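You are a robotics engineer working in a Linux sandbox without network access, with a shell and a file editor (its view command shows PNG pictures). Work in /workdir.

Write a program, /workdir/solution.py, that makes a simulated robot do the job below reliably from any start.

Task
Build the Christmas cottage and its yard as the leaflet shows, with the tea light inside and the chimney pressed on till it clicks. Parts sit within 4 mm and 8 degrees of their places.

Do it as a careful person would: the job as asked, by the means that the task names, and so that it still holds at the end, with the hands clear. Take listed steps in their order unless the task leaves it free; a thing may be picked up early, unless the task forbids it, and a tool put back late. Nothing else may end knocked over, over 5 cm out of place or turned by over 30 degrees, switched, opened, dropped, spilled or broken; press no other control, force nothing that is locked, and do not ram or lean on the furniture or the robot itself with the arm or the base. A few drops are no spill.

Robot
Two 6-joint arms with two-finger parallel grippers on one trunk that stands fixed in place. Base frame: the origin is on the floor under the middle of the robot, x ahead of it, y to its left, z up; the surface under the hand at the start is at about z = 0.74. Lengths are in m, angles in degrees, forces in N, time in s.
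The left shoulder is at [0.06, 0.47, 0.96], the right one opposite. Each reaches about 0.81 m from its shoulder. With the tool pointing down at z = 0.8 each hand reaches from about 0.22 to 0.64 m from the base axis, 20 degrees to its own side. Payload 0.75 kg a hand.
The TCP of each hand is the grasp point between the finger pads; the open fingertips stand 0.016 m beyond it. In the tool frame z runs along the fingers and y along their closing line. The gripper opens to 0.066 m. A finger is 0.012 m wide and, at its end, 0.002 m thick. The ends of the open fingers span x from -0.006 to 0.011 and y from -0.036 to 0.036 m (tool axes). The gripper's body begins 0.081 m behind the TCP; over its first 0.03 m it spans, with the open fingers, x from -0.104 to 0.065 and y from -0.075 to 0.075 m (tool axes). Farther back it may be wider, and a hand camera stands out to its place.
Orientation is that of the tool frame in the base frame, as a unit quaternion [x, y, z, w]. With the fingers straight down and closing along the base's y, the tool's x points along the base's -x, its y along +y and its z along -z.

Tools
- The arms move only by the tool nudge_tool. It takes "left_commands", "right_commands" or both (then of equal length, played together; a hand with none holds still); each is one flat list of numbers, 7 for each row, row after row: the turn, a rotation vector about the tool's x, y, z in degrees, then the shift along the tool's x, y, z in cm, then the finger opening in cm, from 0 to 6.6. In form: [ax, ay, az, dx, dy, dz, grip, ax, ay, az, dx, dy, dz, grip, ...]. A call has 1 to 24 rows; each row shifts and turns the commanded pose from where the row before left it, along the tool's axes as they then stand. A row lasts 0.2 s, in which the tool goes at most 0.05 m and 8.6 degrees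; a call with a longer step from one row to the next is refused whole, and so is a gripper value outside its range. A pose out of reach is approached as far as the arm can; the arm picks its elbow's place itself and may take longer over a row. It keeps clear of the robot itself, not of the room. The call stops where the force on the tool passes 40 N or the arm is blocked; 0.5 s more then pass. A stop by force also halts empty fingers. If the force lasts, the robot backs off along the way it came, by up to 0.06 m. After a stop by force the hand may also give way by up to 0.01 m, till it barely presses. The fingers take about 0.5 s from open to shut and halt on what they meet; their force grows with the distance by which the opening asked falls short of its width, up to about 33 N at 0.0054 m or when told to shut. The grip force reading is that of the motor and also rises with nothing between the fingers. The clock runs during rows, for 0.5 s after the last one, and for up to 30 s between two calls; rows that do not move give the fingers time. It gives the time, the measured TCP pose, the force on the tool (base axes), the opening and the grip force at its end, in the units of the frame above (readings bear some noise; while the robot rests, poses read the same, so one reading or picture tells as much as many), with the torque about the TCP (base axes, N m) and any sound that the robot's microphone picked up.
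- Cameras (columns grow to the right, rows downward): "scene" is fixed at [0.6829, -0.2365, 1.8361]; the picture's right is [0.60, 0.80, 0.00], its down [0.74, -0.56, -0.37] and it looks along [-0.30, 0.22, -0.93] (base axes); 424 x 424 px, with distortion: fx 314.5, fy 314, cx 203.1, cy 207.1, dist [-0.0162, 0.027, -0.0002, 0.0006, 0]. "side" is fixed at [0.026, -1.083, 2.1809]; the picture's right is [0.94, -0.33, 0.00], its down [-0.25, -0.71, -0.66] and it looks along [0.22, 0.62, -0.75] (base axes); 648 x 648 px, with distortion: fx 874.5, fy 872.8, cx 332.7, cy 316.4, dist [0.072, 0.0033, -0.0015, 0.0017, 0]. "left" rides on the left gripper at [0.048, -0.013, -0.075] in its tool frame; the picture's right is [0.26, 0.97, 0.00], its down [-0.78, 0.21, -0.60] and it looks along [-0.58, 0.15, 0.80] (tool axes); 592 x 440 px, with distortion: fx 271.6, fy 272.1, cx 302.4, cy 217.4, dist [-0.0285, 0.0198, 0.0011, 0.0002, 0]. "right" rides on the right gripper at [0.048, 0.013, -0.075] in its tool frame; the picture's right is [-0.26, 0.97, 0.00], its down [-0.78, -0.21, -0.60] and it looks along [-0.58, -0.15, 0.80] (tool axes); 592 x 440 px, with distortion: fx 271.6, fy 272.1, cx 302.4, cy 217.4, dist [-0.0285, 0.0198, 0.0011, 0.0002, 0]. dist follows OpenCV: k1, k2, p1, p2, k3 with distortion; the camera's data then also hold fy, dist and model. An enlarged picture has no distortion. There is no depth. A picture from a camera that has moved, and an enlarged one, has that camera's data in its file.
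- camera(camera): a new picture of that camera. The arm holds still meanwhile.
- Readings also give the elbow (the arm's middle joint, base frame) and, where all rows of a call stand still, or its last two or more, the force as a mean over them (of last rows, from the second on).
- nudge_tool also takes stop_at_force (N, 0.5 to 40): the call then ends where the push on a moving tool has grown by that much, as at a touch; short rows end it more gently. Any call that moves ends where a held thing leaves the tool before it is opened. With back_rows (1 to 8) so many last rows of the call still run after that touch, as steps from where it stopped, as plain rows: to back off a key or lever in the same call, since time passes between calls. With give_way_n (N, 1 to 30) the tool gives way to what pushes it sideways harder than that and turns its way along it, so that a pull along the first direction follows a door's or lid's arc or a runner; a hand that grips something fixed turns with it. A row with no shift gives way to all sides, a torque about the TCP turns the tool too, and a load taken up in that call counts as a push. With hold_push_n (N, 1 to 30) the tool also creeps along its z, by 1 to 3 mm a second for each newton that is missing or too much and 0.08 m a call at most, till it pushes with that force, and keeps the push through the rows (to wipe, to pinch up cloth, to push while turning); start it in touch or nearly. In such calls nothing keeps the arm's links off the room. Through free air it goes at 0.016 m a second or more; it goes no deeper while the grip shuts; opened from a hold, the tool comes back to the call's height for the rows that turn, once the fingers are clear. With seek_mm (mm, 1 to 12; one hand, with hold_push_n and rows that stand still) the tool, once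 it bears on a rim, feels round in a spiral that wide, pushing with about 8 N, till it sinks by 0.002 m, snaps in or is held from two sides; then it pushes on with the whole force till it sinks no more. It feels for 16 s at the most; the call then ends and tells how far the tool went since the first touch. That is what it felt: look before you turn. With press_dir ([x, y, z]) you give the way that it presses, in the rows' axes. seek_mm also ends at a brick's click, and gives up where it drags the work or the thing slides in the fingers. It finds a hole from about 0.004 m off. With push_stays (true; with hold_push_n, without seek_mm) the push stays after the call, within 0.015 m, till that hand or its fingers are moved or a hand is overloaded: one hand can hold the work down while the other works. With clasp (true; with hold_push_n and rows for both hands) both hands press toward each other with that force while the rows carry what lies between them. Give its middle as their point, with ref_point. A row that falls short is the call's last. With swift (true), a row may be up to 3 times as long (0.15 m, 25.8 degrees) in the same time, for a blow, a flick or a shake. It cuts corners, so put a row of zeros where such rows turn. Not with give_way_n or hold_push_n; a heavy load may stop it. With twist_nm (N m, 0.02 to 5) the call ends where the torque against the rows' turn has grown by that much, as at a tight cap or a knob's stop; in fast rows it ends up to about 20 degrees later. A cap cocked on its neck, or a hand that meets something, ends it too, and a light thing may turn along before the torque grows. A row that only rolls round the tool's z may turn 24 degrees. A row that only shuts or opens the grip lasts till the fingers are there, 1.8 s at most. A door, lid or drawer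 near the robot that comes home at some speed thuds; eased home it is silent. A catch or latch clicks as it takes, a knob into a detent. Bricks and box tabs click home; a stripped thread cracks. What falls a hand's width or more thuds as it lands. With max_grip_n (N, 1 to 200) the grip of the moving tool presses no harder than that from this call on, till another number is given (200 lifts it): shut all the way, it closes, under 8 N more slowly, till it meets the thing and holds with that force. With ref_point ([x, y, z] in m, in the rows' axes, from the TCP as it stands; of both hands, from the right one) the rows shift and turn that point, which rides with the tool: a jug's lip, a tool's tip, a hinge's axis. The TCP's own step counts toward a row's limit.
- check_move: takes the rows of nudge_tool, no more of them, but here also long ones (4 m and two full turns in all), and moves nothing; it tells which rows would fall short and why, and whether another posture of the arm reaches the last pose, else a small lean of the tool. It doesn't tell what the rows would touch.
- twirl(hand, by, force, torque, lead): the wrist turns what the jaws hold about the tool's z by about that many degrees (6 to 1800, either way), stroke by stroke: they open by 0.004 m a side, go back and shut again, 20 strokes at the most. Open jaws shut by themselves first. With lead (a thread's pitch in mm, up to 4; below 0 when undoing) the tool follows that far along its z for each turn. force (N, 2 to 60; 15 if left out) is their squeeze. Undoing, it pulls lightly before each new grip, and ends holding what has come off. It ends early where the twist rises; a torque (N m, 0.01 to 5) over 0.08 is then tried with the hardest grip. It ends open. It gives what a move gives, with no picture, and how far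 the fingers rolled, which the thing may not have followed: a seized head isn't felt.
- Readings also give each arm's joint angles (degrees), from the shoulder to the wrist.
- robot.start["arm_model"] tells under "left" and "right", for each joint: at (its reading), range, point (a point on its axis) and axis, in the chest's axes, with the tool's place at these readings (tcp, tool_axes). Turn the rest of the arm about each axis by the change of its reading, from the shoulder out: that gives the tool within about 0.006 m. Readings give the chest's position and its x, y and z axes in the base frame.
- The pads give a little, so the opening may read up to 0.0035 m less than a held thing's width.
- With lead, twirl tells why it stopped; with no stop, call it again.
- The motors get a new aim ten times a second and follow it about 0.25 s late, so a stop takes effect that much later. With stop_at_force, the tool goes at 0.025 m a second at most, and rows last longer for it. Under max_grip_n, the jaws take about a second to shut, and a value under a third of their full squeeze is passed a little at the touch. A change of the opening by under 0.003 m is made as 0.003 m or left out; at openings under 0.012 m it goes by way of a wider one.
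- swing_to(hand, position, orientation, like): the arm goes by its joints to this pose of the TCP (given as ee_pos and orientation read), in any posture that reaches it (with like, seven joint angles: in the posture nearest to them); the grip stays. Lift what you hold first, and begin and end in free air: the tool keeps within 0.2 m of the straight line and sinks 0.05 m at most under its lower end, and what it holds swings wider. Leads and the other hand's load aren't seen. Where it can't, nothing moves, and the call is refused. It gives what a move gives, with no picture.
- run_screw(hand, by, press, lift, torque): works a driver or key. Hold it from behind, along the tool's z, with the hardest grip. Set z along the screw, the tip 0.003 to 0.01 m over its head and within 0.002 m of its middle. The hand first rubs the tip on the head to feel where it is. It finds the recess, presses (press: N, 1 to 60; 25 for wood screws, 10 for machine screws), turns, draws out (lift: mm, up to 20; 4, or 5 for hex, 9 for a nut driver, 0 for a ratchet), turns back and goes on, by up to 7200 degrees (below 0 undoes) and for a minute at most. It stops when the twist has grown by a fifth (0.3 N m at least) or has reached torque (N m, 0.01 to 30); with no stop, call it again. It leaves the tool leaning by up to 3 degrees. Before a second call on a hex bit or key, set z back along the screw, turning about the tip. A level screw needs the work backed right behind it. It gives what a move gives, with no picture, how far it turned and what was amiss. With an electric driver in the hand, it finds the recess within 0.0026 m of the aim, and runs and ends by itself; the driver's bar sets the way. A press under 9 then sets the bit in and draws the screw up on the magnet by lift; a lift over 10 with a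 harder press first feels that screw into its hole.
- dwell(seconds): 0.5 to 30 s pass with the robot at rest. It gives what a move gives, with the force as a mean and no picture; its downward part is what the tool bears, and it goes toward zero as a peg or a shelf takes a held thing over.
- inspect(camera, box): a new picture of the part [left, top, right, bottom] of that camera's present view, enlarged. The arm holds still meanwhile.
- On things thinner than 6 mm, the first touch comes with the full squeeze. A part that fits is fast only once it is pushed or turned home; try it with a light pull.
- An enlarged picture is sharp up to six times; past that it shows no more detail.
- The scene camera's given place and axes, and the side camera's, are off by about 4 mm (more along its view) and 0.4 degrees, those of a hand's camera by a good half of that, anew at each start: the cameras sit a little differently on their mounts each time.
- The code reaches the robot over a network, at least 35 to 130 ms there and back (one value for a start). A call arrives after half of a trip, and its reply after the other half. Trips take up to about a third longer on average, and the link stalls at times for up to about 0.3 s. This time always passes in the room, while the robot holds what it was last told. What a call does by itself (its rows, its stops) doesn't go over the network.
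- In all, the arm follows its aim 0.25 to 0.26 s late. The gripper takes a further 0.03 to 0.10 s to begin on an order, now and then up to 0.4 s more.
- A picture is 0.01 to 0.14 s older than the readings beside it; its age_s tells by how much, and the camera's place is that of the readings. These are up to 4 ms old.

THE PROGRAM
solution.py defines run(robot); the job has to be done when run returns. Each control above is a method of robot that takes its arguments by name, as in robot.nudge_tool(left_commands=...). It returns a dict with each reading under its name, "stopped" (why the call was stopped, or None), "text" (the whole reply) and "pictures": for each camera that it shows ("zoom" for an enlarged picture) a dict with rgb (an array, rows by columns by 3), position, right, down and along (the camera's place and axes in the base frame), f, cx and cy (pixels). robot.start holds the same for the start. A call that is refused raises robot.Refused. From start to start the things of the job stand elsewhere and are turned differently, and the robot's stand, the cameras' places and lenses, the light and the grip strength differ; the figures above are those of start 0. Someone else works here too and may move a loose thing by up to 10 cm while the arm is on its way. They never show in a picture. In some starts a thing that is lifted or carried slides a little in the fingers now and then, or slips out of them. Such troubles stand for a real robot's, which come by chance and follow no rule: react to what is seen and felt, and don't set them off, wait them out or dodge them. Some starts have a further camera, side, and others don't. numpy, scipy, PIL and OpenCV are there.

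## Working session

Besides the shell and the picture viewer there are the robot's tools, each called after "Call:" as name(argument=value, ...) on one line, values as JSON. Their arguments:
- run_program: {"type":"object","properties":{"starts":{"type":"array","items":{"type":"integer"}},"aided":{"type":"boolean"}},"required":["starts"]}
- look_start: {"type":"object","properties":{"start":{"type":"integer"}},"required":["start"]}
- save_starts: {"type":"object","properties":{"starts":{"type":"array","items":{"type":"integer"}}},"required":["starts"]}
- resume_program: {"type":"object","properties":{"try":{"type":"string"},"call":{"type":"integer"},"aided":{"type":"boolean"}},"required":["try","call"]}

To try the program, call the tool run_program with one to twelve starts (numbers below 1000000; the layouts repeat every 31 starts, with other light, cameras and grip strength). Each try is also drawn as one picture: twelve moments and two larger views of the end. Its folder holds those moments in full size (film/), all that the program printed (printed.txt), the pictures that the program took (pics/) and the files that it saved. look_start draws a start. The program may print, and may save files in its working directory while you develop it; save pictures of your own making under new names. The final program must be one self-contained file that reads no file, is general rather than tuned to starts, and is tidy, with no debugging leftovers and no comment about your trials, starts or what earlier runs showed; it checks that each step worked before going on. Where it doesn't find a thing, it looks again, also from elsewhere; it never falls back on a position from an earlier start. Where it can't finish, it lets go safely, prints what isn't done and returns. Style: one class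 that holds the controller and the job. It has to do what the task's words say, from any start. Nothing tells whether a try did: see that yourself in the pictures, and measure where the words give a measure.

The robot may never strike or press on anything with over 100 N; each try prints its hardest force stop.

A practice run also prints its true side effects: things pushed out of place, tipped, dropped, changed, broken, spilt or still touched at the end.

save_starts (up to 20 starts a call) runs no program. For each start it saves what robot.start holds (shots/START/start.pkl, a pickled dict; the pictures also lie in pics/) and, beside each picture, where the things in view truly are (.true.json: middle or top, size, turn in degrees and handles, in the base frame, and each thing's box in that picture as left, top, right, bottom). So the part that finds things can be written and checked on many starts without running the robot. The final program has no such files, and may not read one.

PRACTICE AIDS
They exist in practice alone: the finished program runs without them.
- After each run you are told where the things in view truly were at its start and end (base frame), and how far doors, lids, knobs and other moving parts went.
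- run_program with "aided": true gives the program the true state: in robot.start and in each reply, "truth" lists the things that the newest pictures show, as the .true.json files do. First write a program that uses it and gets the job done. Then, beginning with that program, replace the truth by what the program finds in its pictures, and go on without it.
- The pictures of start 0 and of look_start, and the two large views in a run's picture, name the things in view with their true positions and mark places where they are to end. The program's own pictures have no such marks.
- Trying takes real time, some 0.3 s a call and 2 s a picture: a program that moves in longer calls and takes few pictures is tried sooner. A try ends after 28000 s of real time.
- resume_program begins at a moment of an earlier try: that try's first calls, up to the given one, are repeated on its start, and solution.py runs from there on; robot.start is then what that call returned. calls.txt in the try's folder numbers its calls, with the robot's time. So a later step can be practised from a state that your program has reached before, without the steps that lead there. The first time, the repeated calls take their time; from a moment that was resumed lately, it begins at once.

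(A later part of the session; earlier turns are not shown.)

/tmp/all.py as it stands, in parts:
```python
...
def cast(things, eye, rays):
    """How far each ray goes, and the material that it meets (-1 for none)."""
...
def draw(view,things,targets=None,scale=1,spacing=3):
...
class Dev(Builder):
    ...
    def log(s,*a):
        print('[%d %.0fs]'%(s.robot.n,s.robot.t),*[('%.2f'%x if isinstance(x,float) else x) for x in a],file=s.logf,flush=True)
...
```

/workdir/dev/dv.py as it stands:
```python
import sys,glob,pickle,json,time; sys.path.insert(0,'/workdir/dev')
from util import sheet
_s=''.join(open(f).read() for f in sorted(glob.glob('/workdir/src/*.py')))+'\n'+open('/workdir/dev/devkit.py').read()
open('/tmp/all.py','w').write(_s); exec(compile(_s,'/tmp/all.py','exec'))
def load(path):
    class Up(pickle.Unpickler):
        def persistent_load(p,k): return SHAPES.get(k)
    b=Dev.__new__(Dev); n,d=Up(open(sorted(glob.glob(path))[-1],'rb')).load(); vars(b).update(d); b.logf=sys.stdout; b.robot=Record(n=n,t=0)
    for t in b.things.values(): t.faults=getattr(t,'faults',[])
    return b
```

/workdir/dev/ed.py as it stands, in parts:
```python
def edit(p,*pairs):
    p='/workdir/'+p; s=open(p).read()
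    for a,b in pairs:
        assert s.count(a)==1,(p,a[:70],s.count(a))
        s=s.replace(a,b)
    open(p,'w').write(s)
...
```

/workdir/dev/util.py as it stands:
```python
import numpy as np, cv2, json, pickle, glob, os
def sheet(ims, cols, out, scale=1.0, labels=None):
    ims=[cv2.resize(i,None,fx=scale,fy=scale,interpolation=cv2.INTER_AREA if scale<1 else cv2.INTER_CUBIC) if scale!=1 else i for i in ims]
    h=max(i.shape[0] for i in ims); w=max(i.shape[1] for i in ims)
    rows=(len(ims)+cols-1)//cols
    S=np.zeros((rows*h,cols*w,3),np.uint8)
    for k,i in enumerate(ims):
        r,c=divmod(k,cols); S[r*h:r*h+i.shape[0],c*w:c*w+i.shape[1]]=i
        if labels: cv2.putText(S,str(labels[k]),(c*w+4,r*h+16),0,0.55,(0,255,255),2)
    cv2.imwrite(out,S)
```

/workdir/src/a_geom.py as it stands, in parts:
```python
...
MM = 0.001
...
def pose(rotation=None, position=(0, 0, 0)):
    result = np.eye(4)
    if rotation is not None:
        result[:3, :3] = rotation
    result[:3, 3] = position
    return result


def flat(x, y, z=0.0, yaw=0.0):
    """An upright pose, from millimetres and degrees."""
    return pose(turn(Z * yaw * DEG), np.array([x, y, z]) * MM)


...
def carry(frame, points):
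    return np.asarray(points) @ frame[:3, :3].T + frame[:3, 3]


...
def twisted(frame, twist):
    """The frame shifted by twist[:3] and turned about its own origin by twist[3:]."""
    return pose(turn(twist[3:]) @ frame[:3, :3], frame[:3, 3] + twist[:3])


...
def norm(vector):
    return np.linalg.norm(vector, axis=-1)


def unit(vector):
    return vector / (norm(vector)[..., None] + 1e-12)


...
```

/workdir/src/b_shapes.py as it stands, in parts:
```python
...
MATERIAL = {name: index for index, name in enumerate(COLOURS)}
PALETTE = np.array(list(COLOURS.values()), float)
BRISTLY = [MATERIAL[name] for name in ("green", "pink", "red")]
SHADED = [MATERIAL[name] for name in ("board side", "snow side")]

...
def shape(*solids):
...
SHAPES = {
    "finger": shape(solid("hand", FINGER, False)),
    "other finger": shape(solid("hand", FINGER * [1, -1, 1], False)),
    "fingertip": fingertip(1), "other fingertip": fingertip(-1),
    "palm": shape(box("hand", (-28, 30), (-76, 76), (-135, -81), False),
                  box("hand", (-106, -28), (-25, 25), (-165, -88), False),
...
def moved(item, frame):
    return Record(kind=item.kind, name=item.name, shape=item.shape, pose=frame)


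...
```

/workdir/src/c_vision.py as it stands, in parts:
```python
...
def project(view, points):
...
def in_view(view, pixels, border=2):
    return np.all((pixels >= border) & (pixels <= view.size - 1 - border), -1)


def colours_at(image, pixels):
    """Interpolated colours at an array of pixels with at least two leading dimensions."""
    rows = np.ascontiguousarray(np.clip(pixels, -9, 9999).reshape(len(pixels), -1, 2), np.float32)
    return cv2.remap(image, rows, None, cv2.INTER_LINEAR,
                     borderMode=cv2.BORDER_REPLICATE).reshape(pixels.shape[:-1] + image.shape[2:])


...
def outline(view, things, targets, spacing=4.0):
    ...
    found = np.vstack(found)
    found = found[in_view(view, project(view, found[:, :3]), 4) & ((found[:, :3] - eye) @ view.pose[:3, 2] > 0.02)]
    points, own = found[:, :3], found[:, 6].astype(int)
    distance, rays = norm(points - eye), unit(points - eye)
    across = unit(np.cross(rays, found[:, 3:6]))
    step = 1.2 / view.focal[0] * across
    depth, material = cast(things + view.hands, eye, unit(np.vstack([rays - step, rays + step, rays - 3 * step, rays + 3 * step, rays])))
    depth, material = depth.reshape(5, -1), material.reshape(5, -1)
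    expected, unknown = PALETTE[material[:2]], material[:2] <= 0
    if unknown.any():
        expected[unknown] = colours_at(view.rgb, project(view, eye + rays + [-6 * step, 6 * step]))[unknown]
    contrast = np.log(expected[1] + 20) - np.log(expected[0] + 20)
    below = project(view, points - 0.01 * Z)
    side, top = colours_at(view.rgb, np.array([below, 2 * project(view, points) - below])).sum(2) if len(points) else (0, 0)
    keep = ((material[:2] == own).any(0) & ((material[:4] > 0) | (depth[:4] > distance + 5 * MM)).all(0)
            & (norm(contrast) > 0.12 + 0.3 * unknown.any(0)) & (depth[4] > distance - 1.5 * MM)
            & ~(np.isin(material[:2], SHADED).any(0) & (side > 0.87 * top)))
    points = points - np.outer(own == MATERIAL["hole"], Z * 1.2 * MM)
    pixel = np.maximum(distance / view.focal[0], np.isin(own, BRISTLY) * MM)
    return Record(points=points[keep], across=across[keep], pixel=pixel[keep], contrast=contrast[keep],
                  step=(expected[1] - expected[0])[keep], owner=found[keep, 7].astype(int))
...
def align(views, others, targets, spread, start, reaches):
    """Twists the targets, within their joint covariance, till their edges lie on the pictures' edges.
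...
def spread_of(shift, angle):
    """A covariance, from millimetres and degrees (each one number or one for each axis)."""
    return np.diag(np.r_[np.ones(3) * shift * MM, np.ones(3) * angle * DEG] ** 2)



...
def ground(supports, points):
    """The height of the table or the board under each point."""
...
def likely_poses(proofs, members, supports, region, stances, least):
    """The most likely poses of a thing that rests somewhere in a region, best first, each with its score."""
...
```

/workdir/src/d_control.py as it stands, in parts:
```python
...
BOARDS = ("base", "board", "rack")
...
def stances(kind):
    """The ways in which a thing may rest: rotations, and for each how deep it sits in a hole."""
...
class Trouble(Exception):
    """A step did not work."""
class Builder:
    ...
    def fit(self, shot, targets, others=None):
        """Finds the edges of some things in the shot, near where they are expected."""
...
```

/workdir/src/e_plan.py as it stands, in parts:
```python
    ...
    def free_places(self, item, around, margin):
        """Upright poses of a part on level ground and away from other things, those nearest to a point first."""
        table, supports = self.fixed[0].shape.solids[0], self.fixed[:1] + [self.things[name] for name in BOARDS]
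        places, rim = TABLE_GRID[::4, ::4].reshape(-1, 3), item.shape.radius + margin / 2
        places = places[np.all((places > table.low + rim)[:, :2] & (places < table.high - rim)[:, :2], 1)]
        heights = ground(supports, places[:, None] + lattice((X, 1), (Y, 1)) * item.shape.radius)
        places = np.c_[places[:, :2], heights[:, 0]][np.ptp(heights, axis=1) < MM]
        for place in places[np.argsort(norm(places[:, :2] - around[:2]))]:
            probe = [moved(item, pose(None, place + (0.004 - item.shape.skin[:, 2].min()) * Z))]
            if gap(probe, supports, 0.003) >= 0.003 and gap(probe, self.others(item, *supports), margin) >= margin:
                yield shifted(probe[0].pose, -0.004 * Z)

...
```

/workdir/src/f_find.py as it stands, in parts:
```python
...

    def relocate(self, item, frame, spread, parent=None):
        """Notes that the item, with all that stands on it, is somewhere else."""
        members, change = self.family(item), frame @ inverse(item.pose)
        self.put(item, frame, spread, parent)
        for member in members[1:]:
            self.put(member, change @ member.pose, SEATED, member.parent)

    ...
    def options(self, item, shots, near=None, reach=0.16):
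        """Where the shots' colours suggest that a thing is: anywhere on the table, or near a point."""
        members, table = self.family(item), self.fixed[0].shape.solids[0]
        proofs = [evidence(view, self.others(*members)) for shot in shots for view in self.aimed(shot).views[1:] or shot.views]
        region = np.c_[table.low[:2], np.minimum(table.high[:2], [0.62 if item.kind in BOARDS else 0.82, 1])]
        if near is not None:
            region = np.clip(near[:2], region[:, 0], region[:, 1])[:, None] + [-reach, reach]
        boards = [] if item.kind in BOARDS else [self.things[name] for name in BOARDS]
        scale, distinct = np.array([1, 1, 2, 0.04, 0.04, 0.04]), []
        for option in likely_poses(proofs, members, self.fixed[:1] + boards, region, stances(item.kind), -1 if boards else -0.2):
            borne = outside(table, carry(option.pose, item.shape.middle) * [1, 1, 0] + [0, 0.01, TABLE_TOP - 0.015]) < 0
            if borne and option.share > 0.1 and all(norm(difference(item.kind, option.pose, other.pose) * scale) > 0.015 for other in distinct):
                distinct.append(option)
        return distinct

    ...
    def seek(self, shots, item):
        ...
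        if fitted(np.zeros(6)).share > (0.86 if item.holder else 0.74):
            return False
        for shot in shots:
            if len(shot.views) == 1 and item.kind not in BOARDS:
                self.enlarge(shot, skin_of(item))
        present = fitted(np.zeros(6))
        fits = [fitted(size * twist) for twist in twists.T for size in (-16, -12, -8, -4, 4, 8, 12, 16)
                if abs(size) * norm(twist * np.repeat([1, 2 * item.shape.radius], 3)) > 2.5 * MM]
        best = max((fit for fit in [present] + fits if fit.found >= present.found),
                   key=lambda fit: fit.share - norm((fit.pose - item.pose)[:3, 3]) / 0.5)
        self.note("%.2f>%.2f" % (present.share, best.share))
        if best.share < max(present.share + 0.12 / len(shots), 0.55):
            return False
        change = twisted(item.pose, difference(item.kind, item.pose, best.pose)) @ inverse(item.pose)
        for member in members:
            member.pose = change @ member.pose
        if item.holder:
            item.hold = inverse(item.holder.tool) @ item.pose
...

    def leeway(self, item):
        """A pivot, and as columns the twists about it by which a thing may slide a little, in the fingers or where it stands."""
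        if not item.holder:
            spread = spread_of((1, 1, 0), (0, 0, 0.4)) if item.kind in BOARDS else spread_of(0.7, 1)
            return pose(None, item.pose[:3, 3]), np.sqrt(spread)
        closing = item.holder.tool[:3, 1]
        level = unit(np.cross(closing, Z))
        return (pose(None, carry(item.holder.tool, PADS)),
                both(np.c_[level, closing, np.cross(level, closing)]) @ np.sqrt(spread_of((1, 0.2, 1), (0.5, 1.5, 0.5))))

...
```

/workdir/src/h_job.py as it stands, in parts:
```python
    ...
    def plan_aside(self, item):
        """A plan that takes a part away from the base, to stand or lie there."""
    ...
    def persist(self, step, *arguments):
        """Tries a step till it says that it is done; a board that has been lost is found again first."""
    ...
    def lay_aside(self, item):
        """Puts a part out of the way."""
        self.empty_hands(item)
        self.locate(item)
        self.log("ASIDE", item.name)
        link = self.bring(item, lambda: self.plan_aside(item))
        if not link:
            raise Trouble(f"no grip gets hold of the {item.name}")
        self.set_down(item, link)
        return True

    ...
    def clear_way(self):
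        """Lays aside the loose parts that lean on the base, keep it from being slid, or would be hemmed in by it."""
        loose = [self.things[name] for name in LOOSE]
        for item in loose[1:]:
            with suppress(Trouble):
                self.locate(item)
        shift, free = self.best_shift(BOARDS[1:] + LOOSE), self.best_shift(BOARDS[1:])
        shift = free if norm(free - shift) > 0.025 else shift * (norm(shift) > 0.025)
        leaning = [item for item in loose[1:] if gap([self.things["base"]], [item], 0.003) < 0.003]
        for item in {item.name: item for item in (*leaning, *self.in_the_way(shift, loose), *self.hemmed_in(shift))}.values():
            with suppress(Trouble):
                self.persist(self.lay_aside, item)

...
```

```bash
cd /workdir && ls runs/029_start44/film | head -20; dev/lr 29 44 478 560 200 | grep -v "see#" | head -40
```

```text
00_0s.png
01_68s.png
02_109s.png
03_239s.png
04_374s.png
05_555s.png
06_736s.png
07_882s.png
08_1061s.png
09_1367s.png
10_1691s.png
11_1881s.png
[478 837s] RESULT gable 2 [ 0.21 -0.3   0.08  0.11 -0.09 -0.07]
[478 837s] ===== window wall 980s real
[478 837s] PLAN window wall 0.3s start left -10/r0 0.02 end left -10/r0 0.02  = 0.5
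[487 855s] closed window wall 2.70 4.00 [-0.13  0.    0.8  -0.    0.09  0.  ]
[490 860s] NOT held: DROP
[492 863s] TROUBLE the window wall slipped out of the fingers
[492 863s]   doubt
[502 882s] PIN#131 window wall True [304.25 224.57 800.8 ] tilt 99 0.80/1.13/0.35 0.78/0.60/0.06 0.49/0.45/0.21 0.31/0.39/0.17 0.40/0.17/0.13 0.35/1.13/0.06
[502 882s] PLAN window wall 2.2s start right 75/r1 3.22 end left 10/r2 1.23 meet 10/r2 0.0 = 10.5
[507 899s]   doubt
[507 899s]   seek#133 window wall 0.10>0.17
[507 899s] TROUBLE the window wall is not where it was expected
[508 904s]   doubt
[518 925s] PIN#136 window wall True [287.35 219.76 747.14] tilt 98 0.85/8.32/0.97 0.79/7.77/0.78 0.76/7.00/0.94 0.72/6.45/0.57 0.87/6.13/0.75 0.35/8.32/0.12
[518 925s] PLAN window wall 0.0s none
[518 925s] SCOOP left 5.14 [55.   0.  21.5] [-0.26  0.27 -0.93] [-0.28 -0.01  0.96]
[525 941s] closed window wall 18.70 10.00 [-0.57  0.   -0.85 -0.   -0.08  0.  ]
[526 942s] TROUBLE the fingers missed the window wall
[527 945s]   doubt
[535 956s] PIN#140 window wall True [286.18 220.55 746.92] tilt 96 0.89/11.30/0.94 0.79/10.30/0.72 0.79/9.83/0.95 0.62/8.16/0.73 0.72/7.86/0.91 0.35/11.30/0.94
[535 956s] PLAN window wall 0.0s none
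[535 956s] SCOOP left 5.14 [55.   0.  21.5] [-0.25  0.24 -0.94] [-0.28  0.03  0.96]
[543 976s] closed window wall 9.40 10.00 [-0.63  0.    1.26 -0.    0.03  0.  ]
[544 978s]   reply ['heard: thud']
[544 978s] TROUBLE the window wall slipped out of the fingers
[545 980s]   doubt
[545 980s] GAVE UP window wall the window wall slipped out of the fingers
[545 980s] ===== door wall 1107s real
[545 980s] PLAN door wall 0.2s start left 0/r0 0.00 end left 0/r0 0.04  = 0.2
[553 994s] closed door wall 2.70 4.00 [-0.14  0.   -0.54 -0.    0.11  0.  ]
[555 998s] PLAN door wall 0.0s start left 0/r0 0.00 end left 0/r0 0.01  = 0.2
```

View /workdir/runs/029_start44/film.png

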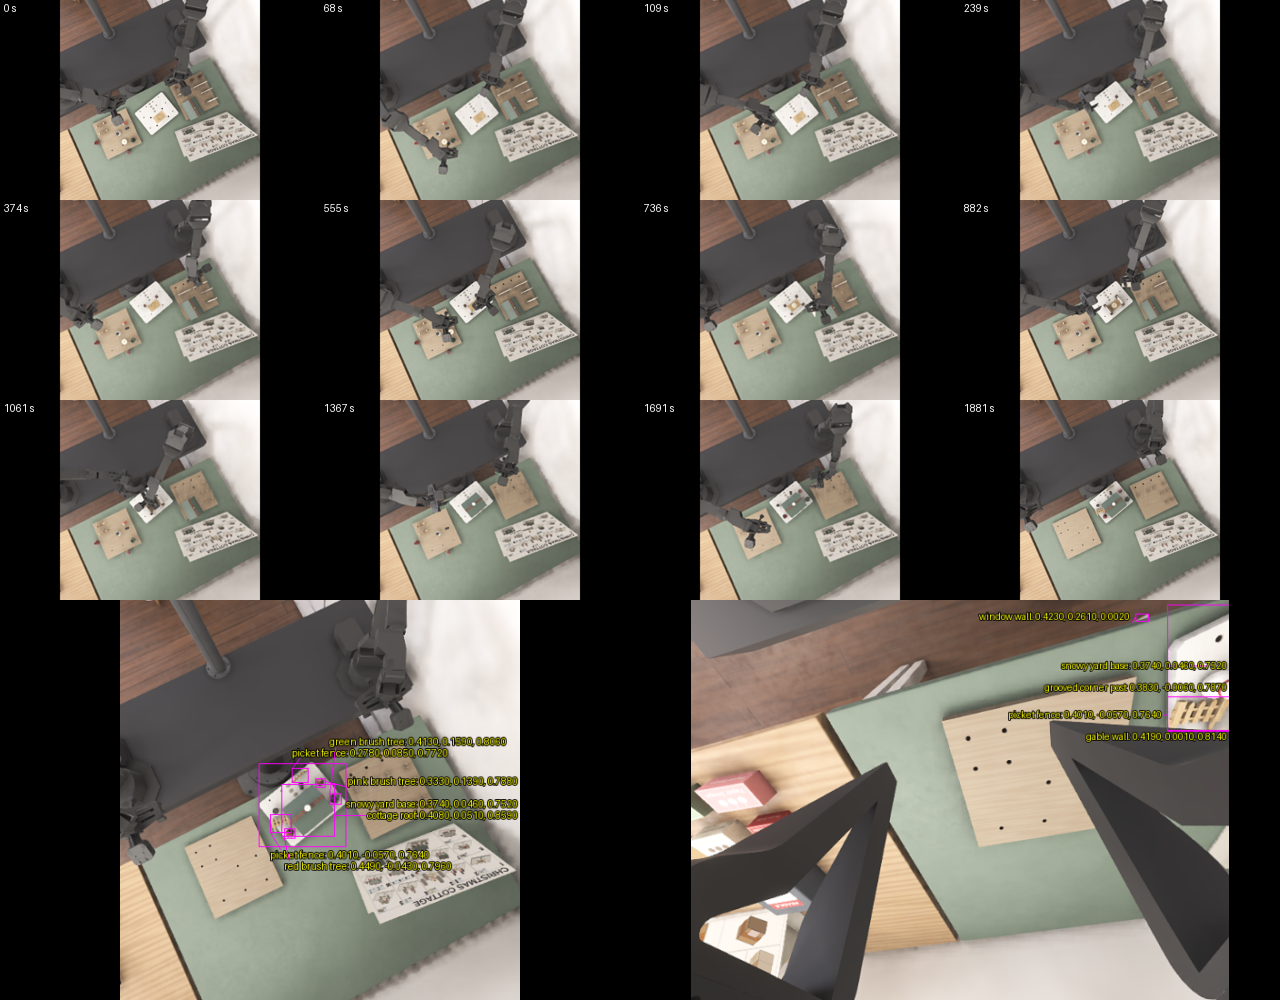

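```bash
cd /workdir && for s in 7 31 34 41 42 43 44 46; do grep -hE "SCOOP|PIN#.* (gable|door|window|fence|post)|closed (gable|door|window).* 10.00" runs/029_start$s/log.txt | cut -c1-150 | sed "s/^/$s /"; done | awk '{k=$1 $5 $6 $7; if (k!=p || /SCOOP|closed/) print; p=k}' | head -70
```

```text
7 [225 382s] PIN#69 post 4 True [373.75 238.1  800.66] tilt 0 0.63/2.56/0.78 0.69/2.55/0.48 0.61/2.51/0.83 0.62/2.49/0.72 0.68/2.49/0.76 0.35/2.56/0.45
7 [390 663s] PIN#112 gable 2 True [606.36 417.8  763.77] tilt 104 0.91/11.88/0.97 0.74/9.66/0.54 0.77/9.27/0.38 0.69/8.91/0.40 0.68/8.10/0.15 0.35/11.88
7 [390 663s] SCOOP left 4.16 [-22.32   0.    -7.  ] [ 0.49  0.32 -0.81] [ 0.28 -0.03  0.96]
7 [398 682s] closed gable 2 0.00 10.00 [-1.2   0.   -0.24  0.   -0.14 -0.  ]
7 [408 698s] PIN#116 gable 2 True [651.45 441.4  753.  ] tilt 101 0.73/8.00/0.97 0.57/6.06/0.97 0.60/5.54/0.49 0.61/4.74/0.19 0.50/4.33/0.45 0.35/8.00/0
7 [482 826s] PIN#133 door wall True [355.28 286.76 762.05] tilt 90 0.68/12.41/0.98 0.50/8.18/0.76 0.38/6.79/0.60 0.38/6.17/0.98 0.22/4.10/0.76 0.35/12.4
7 [903 1595s] PIN#244 fence 1 False [ 399.81 -347.22  752.  ] tilt 1 0.35/1000.00/0.08
31 [137 256s] PIN#47 post 2 True [318.18 212.08 748.81] tilt 91 0.69/3.08/0.53 0.68/2.73/0.57 0.64/2.66/0.76 0.66/2.63/0.68 0.62/2.42/0.50 0.35/3.08/0.17
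31 [329 552s] PIN#86 gable 1 False [435.26 322.78 794.1 ] tilt 0 0.35/1000.00/0.22
31 [346 582s] PIN#92 gable 1 True [415.02 551.39 772.04] tilt 90 0.15/0.95/0.94 0.35/0.95/0.09
31 [531 847s] PIN#139 door wall False [392.45 249.03 775.  ] tilt 1 0.35/1000.00/0.42
31 [583 927s] PIN#160 door wall True [392.27 249.31 793.04] tilt 0 0.15/0.71/0.94 0.35/0.71/0.08
31 [1212 1971s] PIN#347 fence 2 True [ 381.77 -141.98  757.05] tilt 89 0.85/3.17/0.91 0.81/3.16/0.56 0.82/2.95/0.91 0.62/2.41/0.50 0.60/1.94/0.65 0.35/3.
34 [144 248s] PIN#53 post 2 True [303.95 264.07 748.77] tilt 90 0.79/2.83/0.89 0.73/2.48/0.73 0.68/2.45/0.70 0.71/2.39/0.89 0.66/2.30/0.63 0.35/2.83/0.04
34 [478 803s] PIN#140 door wall True [414.06 229.98 792.93] tilt 0 0.41/3.08/0.88 0.13/0.86/0.75 0.26/0.71/0.15 0.18/0.57/0.13 0.35/3.08/0.40
34 [931 1534s] PIN#258 fence 1 False [ 415.05 -299.13  752.  ] tilt 1 0.35/1000.00/0.33
34 [948 1564s] PIN#264 fence 1 True [426.74  22.81 794.  ] tilt 76 0.43/0.14/0.16 0.54/0.14/0.19 0.53/0.13/0.20 0.18/0.11/0.36 0.78/0.11/0.30 0.35/0.14/0
41 [99 186s] PIN#37 post 1 True [353.37 198.25 783.07] tilt 1 0.59/1.59/0.74 0.58/1.58/0.54 0.52/1.57/0.52 0.53/1.51/0.73 0.54/1.47/0.56 0.35/1.59/0.57
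41 [345 581s] PIN#104 gable 1 True [449.27 311.71 766.22] tilt 90 0.70/9.86/0.93 0.72/8.54/0.52 0.67/7.73/0.54 0.57/7.61/0.44 0.64/6.49/0.20 0.35/9.86/0.
41 [805 1195s] PIN#187 window wall True [397.03 274.58 802.6 ] tilt 167 0.25/0.97/0.84 0.35/0.97/0.29
41 [1617 2521s] PIN#408 fence 1 False [ 405.81 -263.24  752.  ] tilt 1 0.12/0.37/0.00 0.10/0.27/0.00 0.35/0.37/0.00
42 [163 256s] PIN#55 post 3 True [419.27 375.35 800.44] tilt 0 0.72/2.24/0.81 0.69/2.22/0.58 0.71/2.18/0.86 0.68/2.11/0.54 0.70/2.03/0.81 0.35/2.24/0.51
42 [329 562s] PIN#94 gable 2 True [538.15 435.01 767.26] tilt 88 0.54/3.37/0.61 0.69/3.08/0.39 0.66/3.01/0.22 0.51/2.96/0.45 0.69/2.94/0.23 0.35/3.37/0.0
42 [349 590s] PIN#98 window wall False [472.91 323.57 775.  ] tilt 1 0.47/1.50/0.41 0.39/1.39/0.28 0.55/1.34/0.25 0.57/1.25/0.31 0.61/1.08/0.19 0.35/1.50
42 [366 618s] PIN#104 window wall True [370.52 325.64 752.57] tilt 108 0.86/14.33/0.98 0.79/13.28/0.77 0.73/12.14/0.98 0.60/9.94/0.77 0.65/9.28/0.63 0.35
42 [994 1695s] PIN#284 fence 2 True [ 416.45 -217.54  781.95] tilt 0 0.50/1.25/0.41 0.43/1.10/0.20 0.34/0.63/0.08 0.25/0.57/0.29 0.33/0.56/0.39 0.35/1.25
43 [135 257s] PIN#46 post 2 True [406.95 300.21 801.21] tilt 0 0.60/1.86/0.73 0.51/1.65/0.73 0.45/1.45/0.77 0.39/1.31/0.73 0.43/1.29/0.55 0.35/1.86/0.47
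43 [405 770s] PIN#107 gable 1 True [474.24 409.23 805.16] tilt 36 0.47/4.30/0.97 0.36/3.18/0.45 0.33/2.73/0.21 0.23/2.04/0.51 0.29/2.00/0.31 0.35/4.30/0.
43 [405 770s] SCOOP left -0.79 [-22.78   0.    99.26] [ 0.55  0.57 -0.61] [-0.8   0.16 -0.58]
43 [414 794s] closed gable 1 2.90 10.00 [-0.82  0.   -0.37 -0.   -0.02 -0.  ]
43 [758 1262s] PIN#162 gable 2 False [577.43 444.26 794.09] tilt 1 0.35/1000.00/0.15
43 [775 1290s] PIN#168 gable 2 True [580.19 627.7  772.57] tilt 90 0.17/0.78/0.22 0.18/0.72/0.48 0.14/0.61/0.44 0.14/0.51/0.29 0.13/0.50/0.29 0.35/0.78/0
44 [138 250s] PIN#46 post 2 True [300.43 304.18 755.97] tilt 101 0.84/2.38/0.68 0.81/2.20/0.85 0.87/2.18/0.91 0.82/2.11/0.71 0.77/1.91/0.64 0.35/2.38/0.0
44 [391 698s] PIN#104 gable 1 True [487.74 254.56 799.63] tilt 49 0.79/7.91/0.97 0.72/7.62/0.66 0.72/7.35/0.97 0.75/7.35/0.17 0.74/6.63/0.66 0.35/7.91/0.
44 [391 698s] SCOOP left -0.49 [ 17.95   0.   103.04] [-0.14 -0.77 -0.63] [-0.44 -0.52  0.73]
44 [400 720s] closed gable 1 2.70 10.00 [-0.8  -0.    0.45  0.   -0.06 -0.  ]
44 [502 882s] PIN#131 window wall True [304.25 224.57 800.8 ] tilt 99 0.80/1.13/0.35 0.78/0.60/0.06 0.49/0.45/0.21 0.31/0.39/0.17 0.40/0.17/0.13 0.35/1.1
44 [518 925s] SCOOP left 5.14 [55.   0.  21.5] [-0.26  0.27 -0.93] [-0.28 -0.01  0.96]
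44 [525 941s] closed window wall 18.70 10.00 [-0.57  0.   -0.85 -0.   -0.08  0.  ]
44 [535 956s] PIN#140 window wall True [286.18 220.55 746.92] tilt 96 0.89/11.30/0.94 0.79/10.30/0.72 0.79/9.83/0.95 0.62/8.16/0.73 0.72/7.86/0.91 0.35/1
44 [535 956s] SCOOP left 5.14 [55.   0.  21.5] [-0.25  0.24 -0.94] [-0.28  0.03  0.96]
44 [543 976s] closed window wall 9.40 10.00 [-0.63  0.    1.26 -0.    0.03  0.  ]
44 [1028 1813s] PIN#269 fence 2 True [400.71 -83.49 793.32] tilt 88 0.54/1.73/0.27 0.64/1.72/0.43 0.50/1.43/0.37 0.63/1.37/0.25 0.67/1.24/0.24 0.35/1.73/
46 [131 273s] PIN#46 post 2 True [329.86 284.68 756.47] tilt 75 0.68/2.03/0.79 0.58/1.98/0.87 0.67/1.80/0.49 0.53/1.78/0.46 0.66/1.75/0.89 0.35/2.03/0.23
46 [329 595s] PIN#101 gable 1 True [407.14 295.81 767.19] tilt 95 0.45/5.20/0.46 0.48/5.05/0.93 0.40/4.81/0.94 0.42/4.68/0.19 0.55/4.61/0.46 0.35/5.20/0.
46 [329 595s] SCOOP left 5.19 [39.2  0.  44.5] [ 0.56 -0.04 -0.83] [-0.17  0.13 -0.98]
46 [338 619s] closed gable 1 10.70 10.00 [-0.04 -0.    0.04 -0.    0.05 -0.  ]
46 [459 813s] PIN#133 window wall True [420.07 306.22 760.75] tilt 90 0.62/6.21/0.90 0.53/5.66/0.77 0.36/3.32/0.61 0.30/2.56/0.71 0.21/2.08/0.44 0.35/6.2
46 [459 813s] SCOOP left 4.16 [-11.4   0.   77. ] [-0.53  0.2  -0.82] [-0.  0.  1.]
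46 [467 826s] closed window wall 15.50 10.00 [-0.09 -0.   -1.16  0.   -0.02 -0.  ]
46 [1432 2371s] PIN#366 fence 1 False [ 417.75 -245.88  752.  ] tilt 1 0.35/1000.00/0.21
46 [1646 2775s] PIN#444 fence 1 True [413.3   86.02 784.2 ] tilt 0 0.59/0.10/0.19 0.79/0.07/0.50 0.60/0.07/0.30 0.81/0.06/0.20 0.63/0.05/0.41 0.35/0.10/0
```

```bash
cd /workdir && export OMP_NUM_THREADS=1 OPENBLAS_NUM_THREADS=1 && cat > /tmp/e.py <<'EOF'
import sys; sys.path.insert(0,'/workdir/dev')
from ed import *
edit('src/c_vision.py',
("""    expected, unknown = PALETTE[material[:2]], material[:2] <= 0
    if unknown.any():
        expected[unknown] = colours_at(view.rgb, project(view, eye + rays + [-6 * step, 6 * step]))[unknown]
""","""    expected, unknown = PALETTE[material[:2]], material[:2] <= 0
    sampled = unknown | (np.sort(material[:2].T) == WHITES).all(1)
    if sampled.any():
        expected[sampled] = colours_at(view.rgb, project(view, eye + rays + [-6 * step, 6 * step]))[sampled]
"""))
edit('src/b_shapes.py',
("""SHADED = [""","""WHITES = [MATERIAL[name] for name in ("snow", "wax")]          # only light and shade tell these apart
SHADED = ["""))
edit('src/f_find.py',
("""        best = max((fit for fit in [present] + fits if fit.found >= present.found),
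""","""        best = max([present] + [fit for fit in fits if fit.found >= present.found and not self.buried(item, fit.pose)],
"""),
("""    def leeway(self""","""    def buried(self, item, frame):
        \"\"\"Whether more of a thing than its pegs would be in the ground, were it there.\"\"\"
        points = carry(frame, item.shape.skin[item.shape.skin[:, 2] >= 0])
        return np.any(points[:, 2] < ground(self.supports(), points) - 3 * MM)

    def leeway(self"""),
("""        boards = [] if item.kind in BOARDS else [self.things[name] for name in BOARDS]
""","""        supports, least = (self.fixed[:1], -0.2) if item.kind in BOARDS else (self.supports(), -1)
"""),
("""likely_poses(proofs, members, self.fixed[:1] + boards, region, stances(item.kind), -1 if boards else -0.2)""","""likely_poses(proofs, members, supports, region, stances(item.kind), least)"""),
("""    def relocate(self""","""    def supports(self):
        \"\"\"The table and the boards.\"\"\"
        return self.fixed[:1] + [self.things[name] for name in BOARDS]

    def relocate(self"""))
edit('src/e_plan.py',
("""self.fixed[0].shape.solids[0], self.fixed[:1] + [self.things[name] for name in BOARDS]""","""self.fixed[0].shape.solids[0], self.supports()"""))
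edit('src/h_job.py',
("""        if not link:
            raise Trouble(f"no grip gets""","""        if not link:
            item.sure = bool(item.holder)
            raise Trouble(f"no grip gets"""),
("""            with suppress(Trouble):
                self.persist(self.lay_aside, item)
""","""            if self.plan_aside(item):
                with suppress(Trouble):
                    self.persist(self.lay_aside, item)
"""))
EOF
python /tmp/e.py; cat > dev/t40.py <<'EOF'
from dv import *
class Up(pickle.Unpickler):
    def persistent_load(p,k): return SHAPES.get(k)
ims=[]
for f in ['runs/029_start42/see/077.pkl']+[g for s in (7,43,41,46,31,34,44) for g in sorted(glob.glob('runs/029_start%d/see/*.pkl'%s))]:
    r=Up(open(f,'rb')).load(); v=r.view; it=r.things['tea light']; base=r.things['base']
    if norm((it.pose-base.pose)[:3,3])>0.13 or norm((r.things['gable 1'].pose-base.pose)[:3,3])<0.2 or not in_view(v,project(v,it.pose[:3,3])): continue
    v.rgb=cv2.imdecode(v.rgb,1).astype(np.float32)
    others=[t for t in r.things.values() if t is not it]+r.fixed
    out=[]
    for W in ([-5,-5],[MATERIAL['snow'],MATERIAL['wax']]):
        WHITES[:]=W
        a=align([v],others,[it],spread_of(1.5,2),np.zeros(6),(7,4,2.5)); out.append('%d/%d %s'%(a.found[0],a.seen[0],(a.change*U).round(1)))
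    print(f[9:],'H' if 'tea light' in r.held else ' ',*out)
    if len(ims)<6: ims.append(draw(v,others+[it],[moved(it,twisted(it.pose,a.change))])[:430])
cv2.imwrite('v/a.png',np.vstack([np.hstack(ims[:3]),np.hstack(ims[3:6])]))
EOF
python dev/t40.py
```

```text
start42/see/077.pkl   6/24 [ 0.3  0.1 -0.  -0.1  0.2  0. ] 101/120 [ 0.7  1.4 -0.8 -0.4  0.  -0.1]
start7/see/086.pkl H 45/70 [ 0.1 -0.1  0.  -0.6 -0.1 -0.1] 66/93 [-0.1 -0.1  0.  -0.5  0.3  0.1]
start7/see/087.pkl H 59/72 [-0.2  0.1 -0.6  0.2  0.2  0.2] 69/86 [-0.1 -0.1 -0.9 -0.4  0.   0.1]
start7/see/091.pkl H 63/88 [ 0.3 -0.3 -0.  -0.7 -0.8  0.4] 67/92 [ 0.3 -0.3 -0.2 -0.1 -0.8  0.4]
start7/see/092.pkl H 64/84 [-0.1 -0.1 -0.3 -0.4  0.3  0.1] 67/87 [-0.  -0.2 -0.4 -0.6  0.2  0.2]
start7/see/096.pkl   69/77 [ 0.   0.3  0.1  0.3 -0.   0.1] 71/80 [ 0.   0.3  0.1  0.3 -0.   0.1]
start7/see/097.pkl   83/102 [-0.1  0.1 -0.1  0.4  0.3 -0. ] 83/102 [-0.1  0.1 -0.1  0.4  0.3 -0. ]
start43/see/086.pkl H 49/57 [-0.  -0.2  0.  -0.5  0.  -0. ] 71/81 [-0.1 -0.2 -0.  -0.9  0.4  0.1]
start43/see/087.pkl H 61/74 [-0.2  0.1 -0.4  0.3  0.6  0.1] 70/85 [-0.1 -0.  -0.7 -0.   0.4  0.1]
start43/see/098.pkl H 55/57 [-0.1 -0.1  0.3  0.5  0.   0. ] 61/72 [-0.1 -0.2  0.5  1.2 -0.1  0.1]
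start43/see/099.pkl H 91/98 [-0.2  0.2 -1.   0.   0.   0.3] 98/107 [-0.2  0.2 -1.  -0.  -0.   0.3]
start43/see/102.pkl   49/56 [-0.1 -0.2  0.  -0.8  0.2 -0.1] 72/79 [-0.  -0.1 -0.  -0.  -0.  -0.1]
start43/see/103.pkl   91/93 [-0.   0.2 -0.5  0.4  0.1 -0.1] 91/93 [-0.   0.2 -0.5  0.4  0.1 -0.1]
start43/see/184.pkl   36/40 [ 0.   0.1 -0.   0.3  0.2  0. ] 36/40 [ 0.   0.1 -0.   0.3  0.2  0. ]
start43/see/191.pkl   62/66 [ 0.5  0.2  0.7  0.3  0.4 -0.1] 90/103 [-0.3  0.3 -0.   0.8 -0.8 -0.2]
start43/see/192.pkl   47/54 [ 0.1  0.1 -0.2  0.5  0.  -0. ] 47/54 [ 0.1  0.1 -0.2  0.5  0.  -0. ]
start43/see/197.pkl   55/57 [ 0.1  0.1 -0.1  0.1 -0.3  0.1] 55/57 [ 0.1  0.1 -0.1  0.1 -0.3  0.1]
start43/see/201.pkl   54/56 [ 0.1  0.1 -0.   0.2 -0.3  0. ] 54/56 [ 0.1  0.1 -0.   0.2 -0.3  0. ]
start43/see/205.pkl   54/55 [ 0.   0.  -0.2  0.4 -0.3  0.1] 54/55 [ 0.   0.  -0.2  0.4 -0.3  0.1]
start43/see/210.pkl   52/53 [-0.9  0.7 -0.3 -0.  -0.6 -0. ] 52/53 [-0.9  0.7 -0.3 -0.  -0.6 -0. ]
start43/see/215.pkl   56/57 [ 0.1  0.1 -0.1  0.2 -0.2  0. ] 56/57 [ 0.1  0.1 -0.1  0.2 -0.2  0. ]
start43/see/223.pkl   55/56 [-0.   0.1 -0.1  0.3  0.   0.1] 55/56 [-0.   0.1 -0.1  0.3  0.   0.1]
start43/see/227.pkl   56/57 [ 0.1  0.1 -0.2  0.1 -0.3 -0.1] 56/57 [ 0.1  0.1 -0.2  0.1 -0.3 -0.1]
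start43/see/235.pkl   39/41 [-0.  -0.  -0.  -0.9 -0.6 -0.1] 39/41 [-0.  -0.  -0.  -0.9 -0.6 -0.1]
start43/see/242.pkl   46/53 [-0.  -0.1 -0.  -0.3  0.  -0.1] 46/53 [-0.  -0.1 -0.  -0.3  0.  -0.1]
start43/see/252.pkl   36/45 [ 0.1 -0.1 -0.1 -0.2 -0.5 -0. ] 36/45 [ 0.1 -0.1 -0.1 -0.2 -0.5 -0. ]
start43/see/259.pkl   40/43 [-0.1 -0.  -0.2  0.2 -0.4  0. ] 40/43 [-0.1 -0.  -0.2  0.2 -0.4  0. ]
start43/see/273.pkl   36/45 [ 0.1  0.2  0.1 -0.2  0.3  0.1] 62/71 [-0.   0.3  0.1  0.3 -0.6  0.1]
start43/see/274.pkl   55/62 [ 0.1  0.3  0.1  0.2 -0.3  0. ] 55/62 [ 0.1  0.3  0.1  0.2 -0.3  0. ]
start43/see/278.pkl   57/57 [ 0.   0.1 -0.2  0.3 -0.1  0.1] 57/57 [ 0.   0.1 -0.2  0.3 -0.1  0.1]
start43/see/281.pkl   46/51 [-0.4  0.1 -0.1  0.1 -0.5  0.1] 68/76 [-0.2  0.1 -0.   0.3 -0.9  0.1]
start43/see/282.pkl   54/56 [ 0.   0.  -0.1  0.2 -0.2  0. ] 54/56 [ 0.   0.  -0.1  0.2 -0.2  0. ]
start41/see/094.pkl H 68/77 [ 0.2 -0.  -0.3 -0.5  0.8  0. ] 83/94 [ 0.3  0.1 -0.7 -0.5  1.6 -0.1]
start41/see/095.pkl H 87/99 [-0.2 -0.2 -1.3  0.2 -1.4  0.4] 87/99 [-0.2 -0.2 -1.3  0.2 -1.4  0.4]
start41/see/099.pkl   53/64 [ 0.1  0.  -0.  -0.1  0.3  0. ] 63/75 [ 0.1  0.  -0.1 -0.1  0.2  0.1]
start41/see/100.pkl   81/94 [ 0.  -0.  -0.1  0.2 -0.5 -0.3] 81/94 [ 0.  -0.  -0.1  0.2 -0.5 -0.3]
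start41/see/109.pkl   53/53 [-0.   0.  -0.1  0.4 -0.1  0.1] 53/53 [-0.   0.  -0.1  0.4 -0.1  0.1]
start41/see/113.pkl   53/54 [ 0.   0.1 -0.1  0.5 -0.   0.1] 53/54 [ 0.   0.1 -0.1  0.5 -0.   0.1]
start41/see/117.pkl   53/55 [-0.  -0.  -0.   0.3 -0.1 -0. ] 53/55 [-0.  -0.  -0.   0.3 -0.1 -0. ]
start41/see/123.pkl   51/53 [-0.   0.   0.   0.4 -0.1 -0. ] 51/53 [-0.   0.   0.   0.4 -0.1 -0. ]
start41/see/127.pkl   52/53 [ 0.   0.   0.   0.4 -0.3  0. ] 52/53 [ 0.   0.   0.   0.4 -0.3  0. ]
start41/see/156.pkl   49/53 [ 0.2  0.1 -0.1  0.1 -0.5  0. ] 49/53 [ 0.2  0.1 -0.1  0.1 -0.5  0. ]
start41/see/161.pkl   49/53 [ 0.1 -0.  -0.1  0.  -0.3  0. ] 49/53 [ 0.1 -0.  -0.1  0.  -0.3  0. ]
start41/see/168.pkl   56/59 [ 0.2  0.  -0.   0.2 -0.3 -0. ] 56/59 [ 0.2  0.  -0.   0.2 -0.3 -0. ]
start41/see/173.pkl   52/55 [ 0.1  0.  -0.1 -0.1 -0.4  0. ] 54/56 [ 0.1  0.1 -0.1  0.2 -0.2 -0. ]
start41/see/197.pkl   0/0 [0. 0. 0. 0. 0. 0.] 0/0 [0. 0. 0. 0. 0. 0.]
start41/see/201.pkl   20/20 [-0.1  0.   0.   0.1 -0.2  0. ] 20/20 [-0.1  0.   0.   0.1 -0.2  0. ]
start41/see/202.pkl   0/0 [0. 0. 0. 0. 0. 0.] 0/0 [0. 0. 0. 0. 0. 0.]
start41/see/234.pkl   47/49 [ 0.2 -0.1 -0.   0.2 -0.1  0. ] 47/49 [ 0.2 -0.1 -0.   0.2 -0.1  0. ]
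start41/see/239.pkl   0/0 [0. 0. 0. 0. 0. 0.] 0/0 [0. 0. 0. 0. 0. 0.]
start41/see/240.pkl   70/85 [ 0.2  0.1 -0.1  0.4 -0.1 -0.2] 70/85 [ 0.2  0.1 -0.1  0.4 -0.1 -0.2]
start41/see/248.pkl   0/0 [0. 0. 0. 0. 0. 0.] 0/0 [0. 0. 0. 0. 0. 0.]
start41/see/252.pkl   0/0 [0. 0. 0. 0. 0. 0.] 0/0 [0. 0. 0. 0. 0. 0.]
start41/see/253.pkl   0/0 [0. 0. 0. 0. 0. 0.] 0/0 [0. 0. 0. 0. 0. 0.]
start41/see/267.pkl   0/0 [0. 0. 0. 0. 0. 0.] 0/0 [0. 0. 0. 0. 0. 0.]
start41/see/268.pkl   0/0 [0. 0. 0. 0. 0. 0.] 0/0 [0. 0. 0. 0. 0. 0.]
start41/see/270.pkl   0/0 [0. 0. 0. 0. 0. 0.] 0/0 [0. 0. 0. 0. 0. 0.]
start41/see/271.pkl   0/0 [0. 0. 0. 0. 0. 0.] 0/0 [0. 0. 0. 0. 0. 0.]
start41/see/273.pkl   0/0 [0. 0. 0. 0. 0. 0.] 0/0 [0. 0. 0. 0. 0. 0.]
start41/see/275.pkl   0/0 [0. 0. 0. 0. 0. 0.] 0/0 [0. 0. 0. 0. 0. 0.]
start41/see/280.pkl   0/0 [0. 0. 0. 0. 0. 0.] 0/0 [0. 0. 0. 0. 0. 0.]
start41/see/284.pkl   0/0 [0. 0. 0. 0. 0. 0.] 0/0 [0. 0. 0. 0. 0. 0.]
start41/see/288.pkl   0/0 [0. 0. 0. 0. 0. 0.] 0/0 [0. 0. 0. 0. 0. 0.]
start41/see/295.pkl   0/0 [0. 0. 0. 0. 0. 0.] 0/0 [0. 0. 0. 0. 0. 0.]
start41/see/300.pkl   0/0 [0. 0. 0. 0. 0. 0.] 0/0 [0. 0. 0. 0. 0. 0.]
start41/see/304.pkl   0/0 [0. 0. 0. 0. 0. 0.] 0/0 [0. 0. 0. 0. 0. 0.]
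start41/see/312.pkl   0/0 [0. 0. 0. 0. 0. 0.] 0/0 [0. 0. 0. 0. 0. 0.]
start41/see/314.pkl   0/0 [0. 0. 0. 0. 0. 0.] 0/0 [0. 0. 0. 0. 0. 0.]
start41/see/318.pkl   0/0 [0. 0. 0. 0. 0. 0.] 0/0 [0. 0. 0. 0. 0. 0.]
start41/see/319.pkl   0/0 [0. 0. 0. 0. 0. 0.] 0/0 [0. 0. 0. 0. 0. 0.]
start41/see/320.pkl   0/0 [0. 0. 0. 0. 0. 0.] 0/0 [0. 0. 0. 0. 0. 0.]
start41/see/335.pkl   0/0 [0. 0. 0. 0. 0. 0.] 0/0 [0. 0. 0. 0. 0. 0.]
start41/see/347.pkl   5/22 [-0.2  0.5 -0.3 -0.2 -0.   0. ] 5/22 [-0.2  0.5 -0.3 -0.2 -0.   0. ]
start41/see/350.pkl   5/25 [-0.1  0.4 -0.2 -0.1 -0.   0. ] 5/25 [-0.1  0.4 -0.2 -0.1 -0.   0. ]
start41/see/355.pkl   7/14 [-0.3 -0.4 -0.1 -0.  -0.1 -0.1] 7/14 [-0.3 -0.4 -0.1 -0.  -0.1 -0.1]
start41/see/358.pkl   0/0 [0. 0. 0. 0. 0. 0.] 0/0 [0. 0. 0. 0. 0. 0.]
start41/see/361.pkl   0/0 [0. 0. 0. 0. 0. 0.] 0/0 [0. 0. 0. 0. 0. 0.]
start41/see/365.pkl   0/0 [0. 0. 0. 0. 0. 0.] 0/0 [0. 0. 0. 0. 0. 0.]
start41/see/369.pkl   0/0 [0. 0. 0. 0. 0. 0.] 0/0 [0. 0. 0. 0. 0. 0.]
start41/see/379.pkl   0/0 [0. 0. 0. 0. 0. 0.] 0/0 [0. 0. 0. 0. 0. 0.]
start41/see/385.pkl   0/0 [0. 0. 0. 0. 0. 0.] 0/0 [0. 0. 0. 0. 0. 0.]
start41/see/390.pkl   0/0 [0. 0. 0. 0. 0. 0.] 0/0 [0. 0. 0. 0. 0. 0.]
start41/see/395.pkl   0/0 [0. 0. 0. 0. 0. 0.] 0/0 [0. 0. 0. 0. 0. 0.]
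start41/see/400.pkl   0/0 [0. 0. 0. 0. 0. 0.] 0/0 [0. 0. 0. 0. 0. 0.]
start41/see/404.pkl   0/0 [0. 0. 0. 0. 0. 0.] 0/0 [0. 0. 0. 0. 0. 0.]
start41/see/506.pkl   0/0 [0. 0. 0. 0. 0. 0.] 0/0 [0. 0. 0. 0. 0. 0.]
start41/see/512.pkl   0/0 [0. 0. 0. 0. 0. 0.] 0/0 [0. 0. 0. 0. 0. 0.]
start41/see/513.pkl   1/5 [ 0.  -0.1  0.   0.   0.   0. ] 1/5 [ 0.  -0.1  0.   0.   0.   0. ]
start41/see/514.pkl   3/8 [-0. -0. -0.  0. -0.  0.] 3/8 [-0. -0. -0.  0. -0.  0.]
start46/see/088.pkl H 79/81 [-0.1 -0.   0.   0.  -0.  -0.2] 79/81 [-0.1 -0.   0.   0.  -0.  -0.2]
start46/see/089.pkl H 42/67 [-0.7 -0.4 -1.6 -0.1  0.4  0.2] 55/81 [-0.8 -0.3 -1.6 -0.   0.4  0. ]
start46/see/090.pkl H 57/63 [-0.   0.1 -0.   0.2  0.1  0. ] 59/67 [ 0.   0.1 -0.   0.3  0.1  0. ]
start46/see/091.pkl H 71/95 [-0.6 -0.1 -0.9 -0.6  0.7  0.3] 72/95 [-0.6 -0.1 -0.9 -0.6  0.7  0.3]
start46/see/096.pkl   52/57 [-0.1 -0.   0.1  0.1  0.  -0.1] 56/72 [-0.1 -0.   0.1  0.1 -0.  -0.1]
start46/see/097.pkl   94/120 [ 0.  -0.1 -0.9 -0.3 -0.4  0. ] 94/120 [ 0.  -0.1 -0.9 -0.3 -0.4  0. ]
start31/see/077.pkl H 76/79 [ 0.2  0.2 -0.3  1.5 -1.2 -0.1] 84/87 [ 0.1 -0.2 -0.5  1.  -1.5 -0. ]
start31/see/078.pkl H 96/104 [ 0.  -0.1 -0.7 -0.1  0.5 -0.2] 97/105 [ 0.  -0.1 -0.6 -0.1  0.5 -0.2]
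start31/see/081.pkl   59/67 [ 0.   0.2 -0.1  0.7 -0.4 -0.4] 74/81 [-0.   0.  -0.2  0.3 -0.  -0.2]
start31/see/082.pkl   81/91 [ 0.1 -0.3 -0.5 -0.7 -0.3  0.3] 81/91 [ 0.1 -0.3 -0.5 -0.7 -0.3  0.3]
start31/see/100.pkl   22/36 [0.3 0.  0.2 0.  0.4 0. ] 22/36 [0.3 0.  0.2 0.  0.4 0. ]
start31/see/103.pkl   0/0 [0. 0. 0. 0. 0. 0.] 0/0 [0. 0. 0. 0. 0. 0.]
start34/see/090.pkl H 71/77 [-0.   0.1  0.1  0.1 -0.2 -0.1] 97/104 [ 0.1  0.2 -0.7 -0.6  2.1  0. ]
start34/see/091.pkl H 93/98 [-0.2 -0.1 -0.9 -0.1 -0.6  0. ] 92/100 [-0.2 -0.1 -0.9 -0.1 -0.6  0. ]
start34/see/095.pkl   49/60 [-0.1 -0.   0.2 -0.2  0.3  0.2] 76/88 [-0.4 -0.1 -0.1 -0.1 -0.   0.2]
start34/see/096.pkl   83/95 [-0.1  0.  -0.4  0.3 -0.3  0. ] 83/95 [-0.1  0.  -0.4  0.3 -0.3  0. ]
start44/see/091.pkl H 57/65 [-0.   0.2  0.1  0.   0.  -0.1] 76/92 [-0.2 -0.1 -0.1 -0.3  0.4 -0.1]
start44/see/092.pkl H 58/75 [-0.3 -0.  -0.8 -0.1  0.9 -0. ] 73/91 [-0.2 -0.1 -1.  -0.3  0.6 -0.1]
start44/see/093.pkl H 68/83 [ 0.1 -0.3 -0.3  0.2 -0.2 -0.2] 82/100 [-0.  -0.3 -0.3  0.7  0.  -0. ]
start44/see/094.pkl H 63/77 [-0.2 -0.2 -0.7 -0.5  0.9 -0.1] 72/90 [-0.  -0.2 -0.9 -0.5  0.5 -0.2]
start44/see/099.pkl   67/79 [-0.1 -0.1 -0.1  0.4  0.3  0.2] 69/82 [-0.1 -0.1 -0.1  0.6  0.3  0.2]
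start44/see/100.pkl   89/105 [-0.  -0.  -0.2  0.1  0.1  0.1] 89/105 [-0.  -0.  -0.2  0.1  0.1  0.1]
start44/see/101.pkl   0/0 [0. 0. 0. 0. 0. 0.] 0/0 [0. 0. 0. 0. 0. 0.]
start44/see/105.pkl   1/5 [ 0.1 -0.1 -0.   0.   0.   0. ] 1/6 [ 0.1 -0.1 -0.   0.   0.   0. ]
start44/see/106.pkl   12/14 [-0.1 -0.1  0.3  0.  -0.1 -0. ] 12/14 [-0.1 -0.1  0.3  0.  -0.1 -0. ]
```

```bash
cd /workdir && export OMP_NUM_THREADS=1 OPENBLAS_NUM_THREADS=1 && cat > dev/t41.py <<'EOF'
from dv import *
class Up(pickle.Unpickler):
    def persistent_load(p,k): return SHAPES.get(k)
R=[]
for s in (7,34,42,44,31):
  for f in sorted(glob.glob('runs/029_start%d/see/*.pkl'%s))[:26]:
    r=Up(open(f,'rb')).load(); v=r.view; v.rgb=cv2.imdecode(v.rgb,1).astype(np.float32); eye=v.pose[:3,3]
    for it in r.things.values():
        if it.kind!='post': continue
        for k in range(4):
            fr=it.pose@flat(0,0,0,90*k)
            pts=carry(fr,np.array([[(9,y,z) for z in range(6,62,4)] for y in (-5.5,0,5.5)])*MM)
            rays=(pts-eye).reshape(-1,3); cos=-unit(rays[20])@fr[:3,0]
            if cos<0.15: continue
            ok=(cast(list(r.things.values())+v.hands,eye,unit(rays))[0]>norm(rays)-2*MM).reshape(3,-1).all(0)&in_view(v,project(v,pts)).all(0)
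            if ok.sum()<4: continue
            L=np.log(colours_at(v.rgb,project(v,pts)).sum(2))
            R.append((k<2,cos,np.median((np.minimum(L[0],L[2])-L[1])[ok]),norm(rays[20])/v.focal[0]*1e3))
R=np.array(R)
for g in (1,0):
    for lo,hi in ((.15,.3),(.3,.5),(.5,.7),(.7,1)):
        x=R[(R[:,0]==g)&(R[:,1]>lo)&(R[:,1]<=hi),2]
        if len(x): print(g,lo,len(x),np.percentile(x,[0,10,50,90,100]))
EOF
python dev/t41.py
```

```text
1 0.15 24 [-0.01  0.01  0.17  0.48  0.56]
1 0.3 70 [0.03 0.12 0.26 0.48 0.68]
1 0.5 37 [-0.02  0.24  0.5   0.79  0.92]
1 0.7 47 [0.27 0.48 0.61 0.81 0.96]
0 0.15 12 [-0.23 -0.2  -0.03 -0.01  0.02]
0 0.3 43 [-0.08 -0.03  0.    0.06  0.38]
0 0.5 10 [-0.35 -0.05 -0.01  0.01  0.03]
0 0.7 31 [-0.07 -0.03  0.04  0.06  0.6 ]
```

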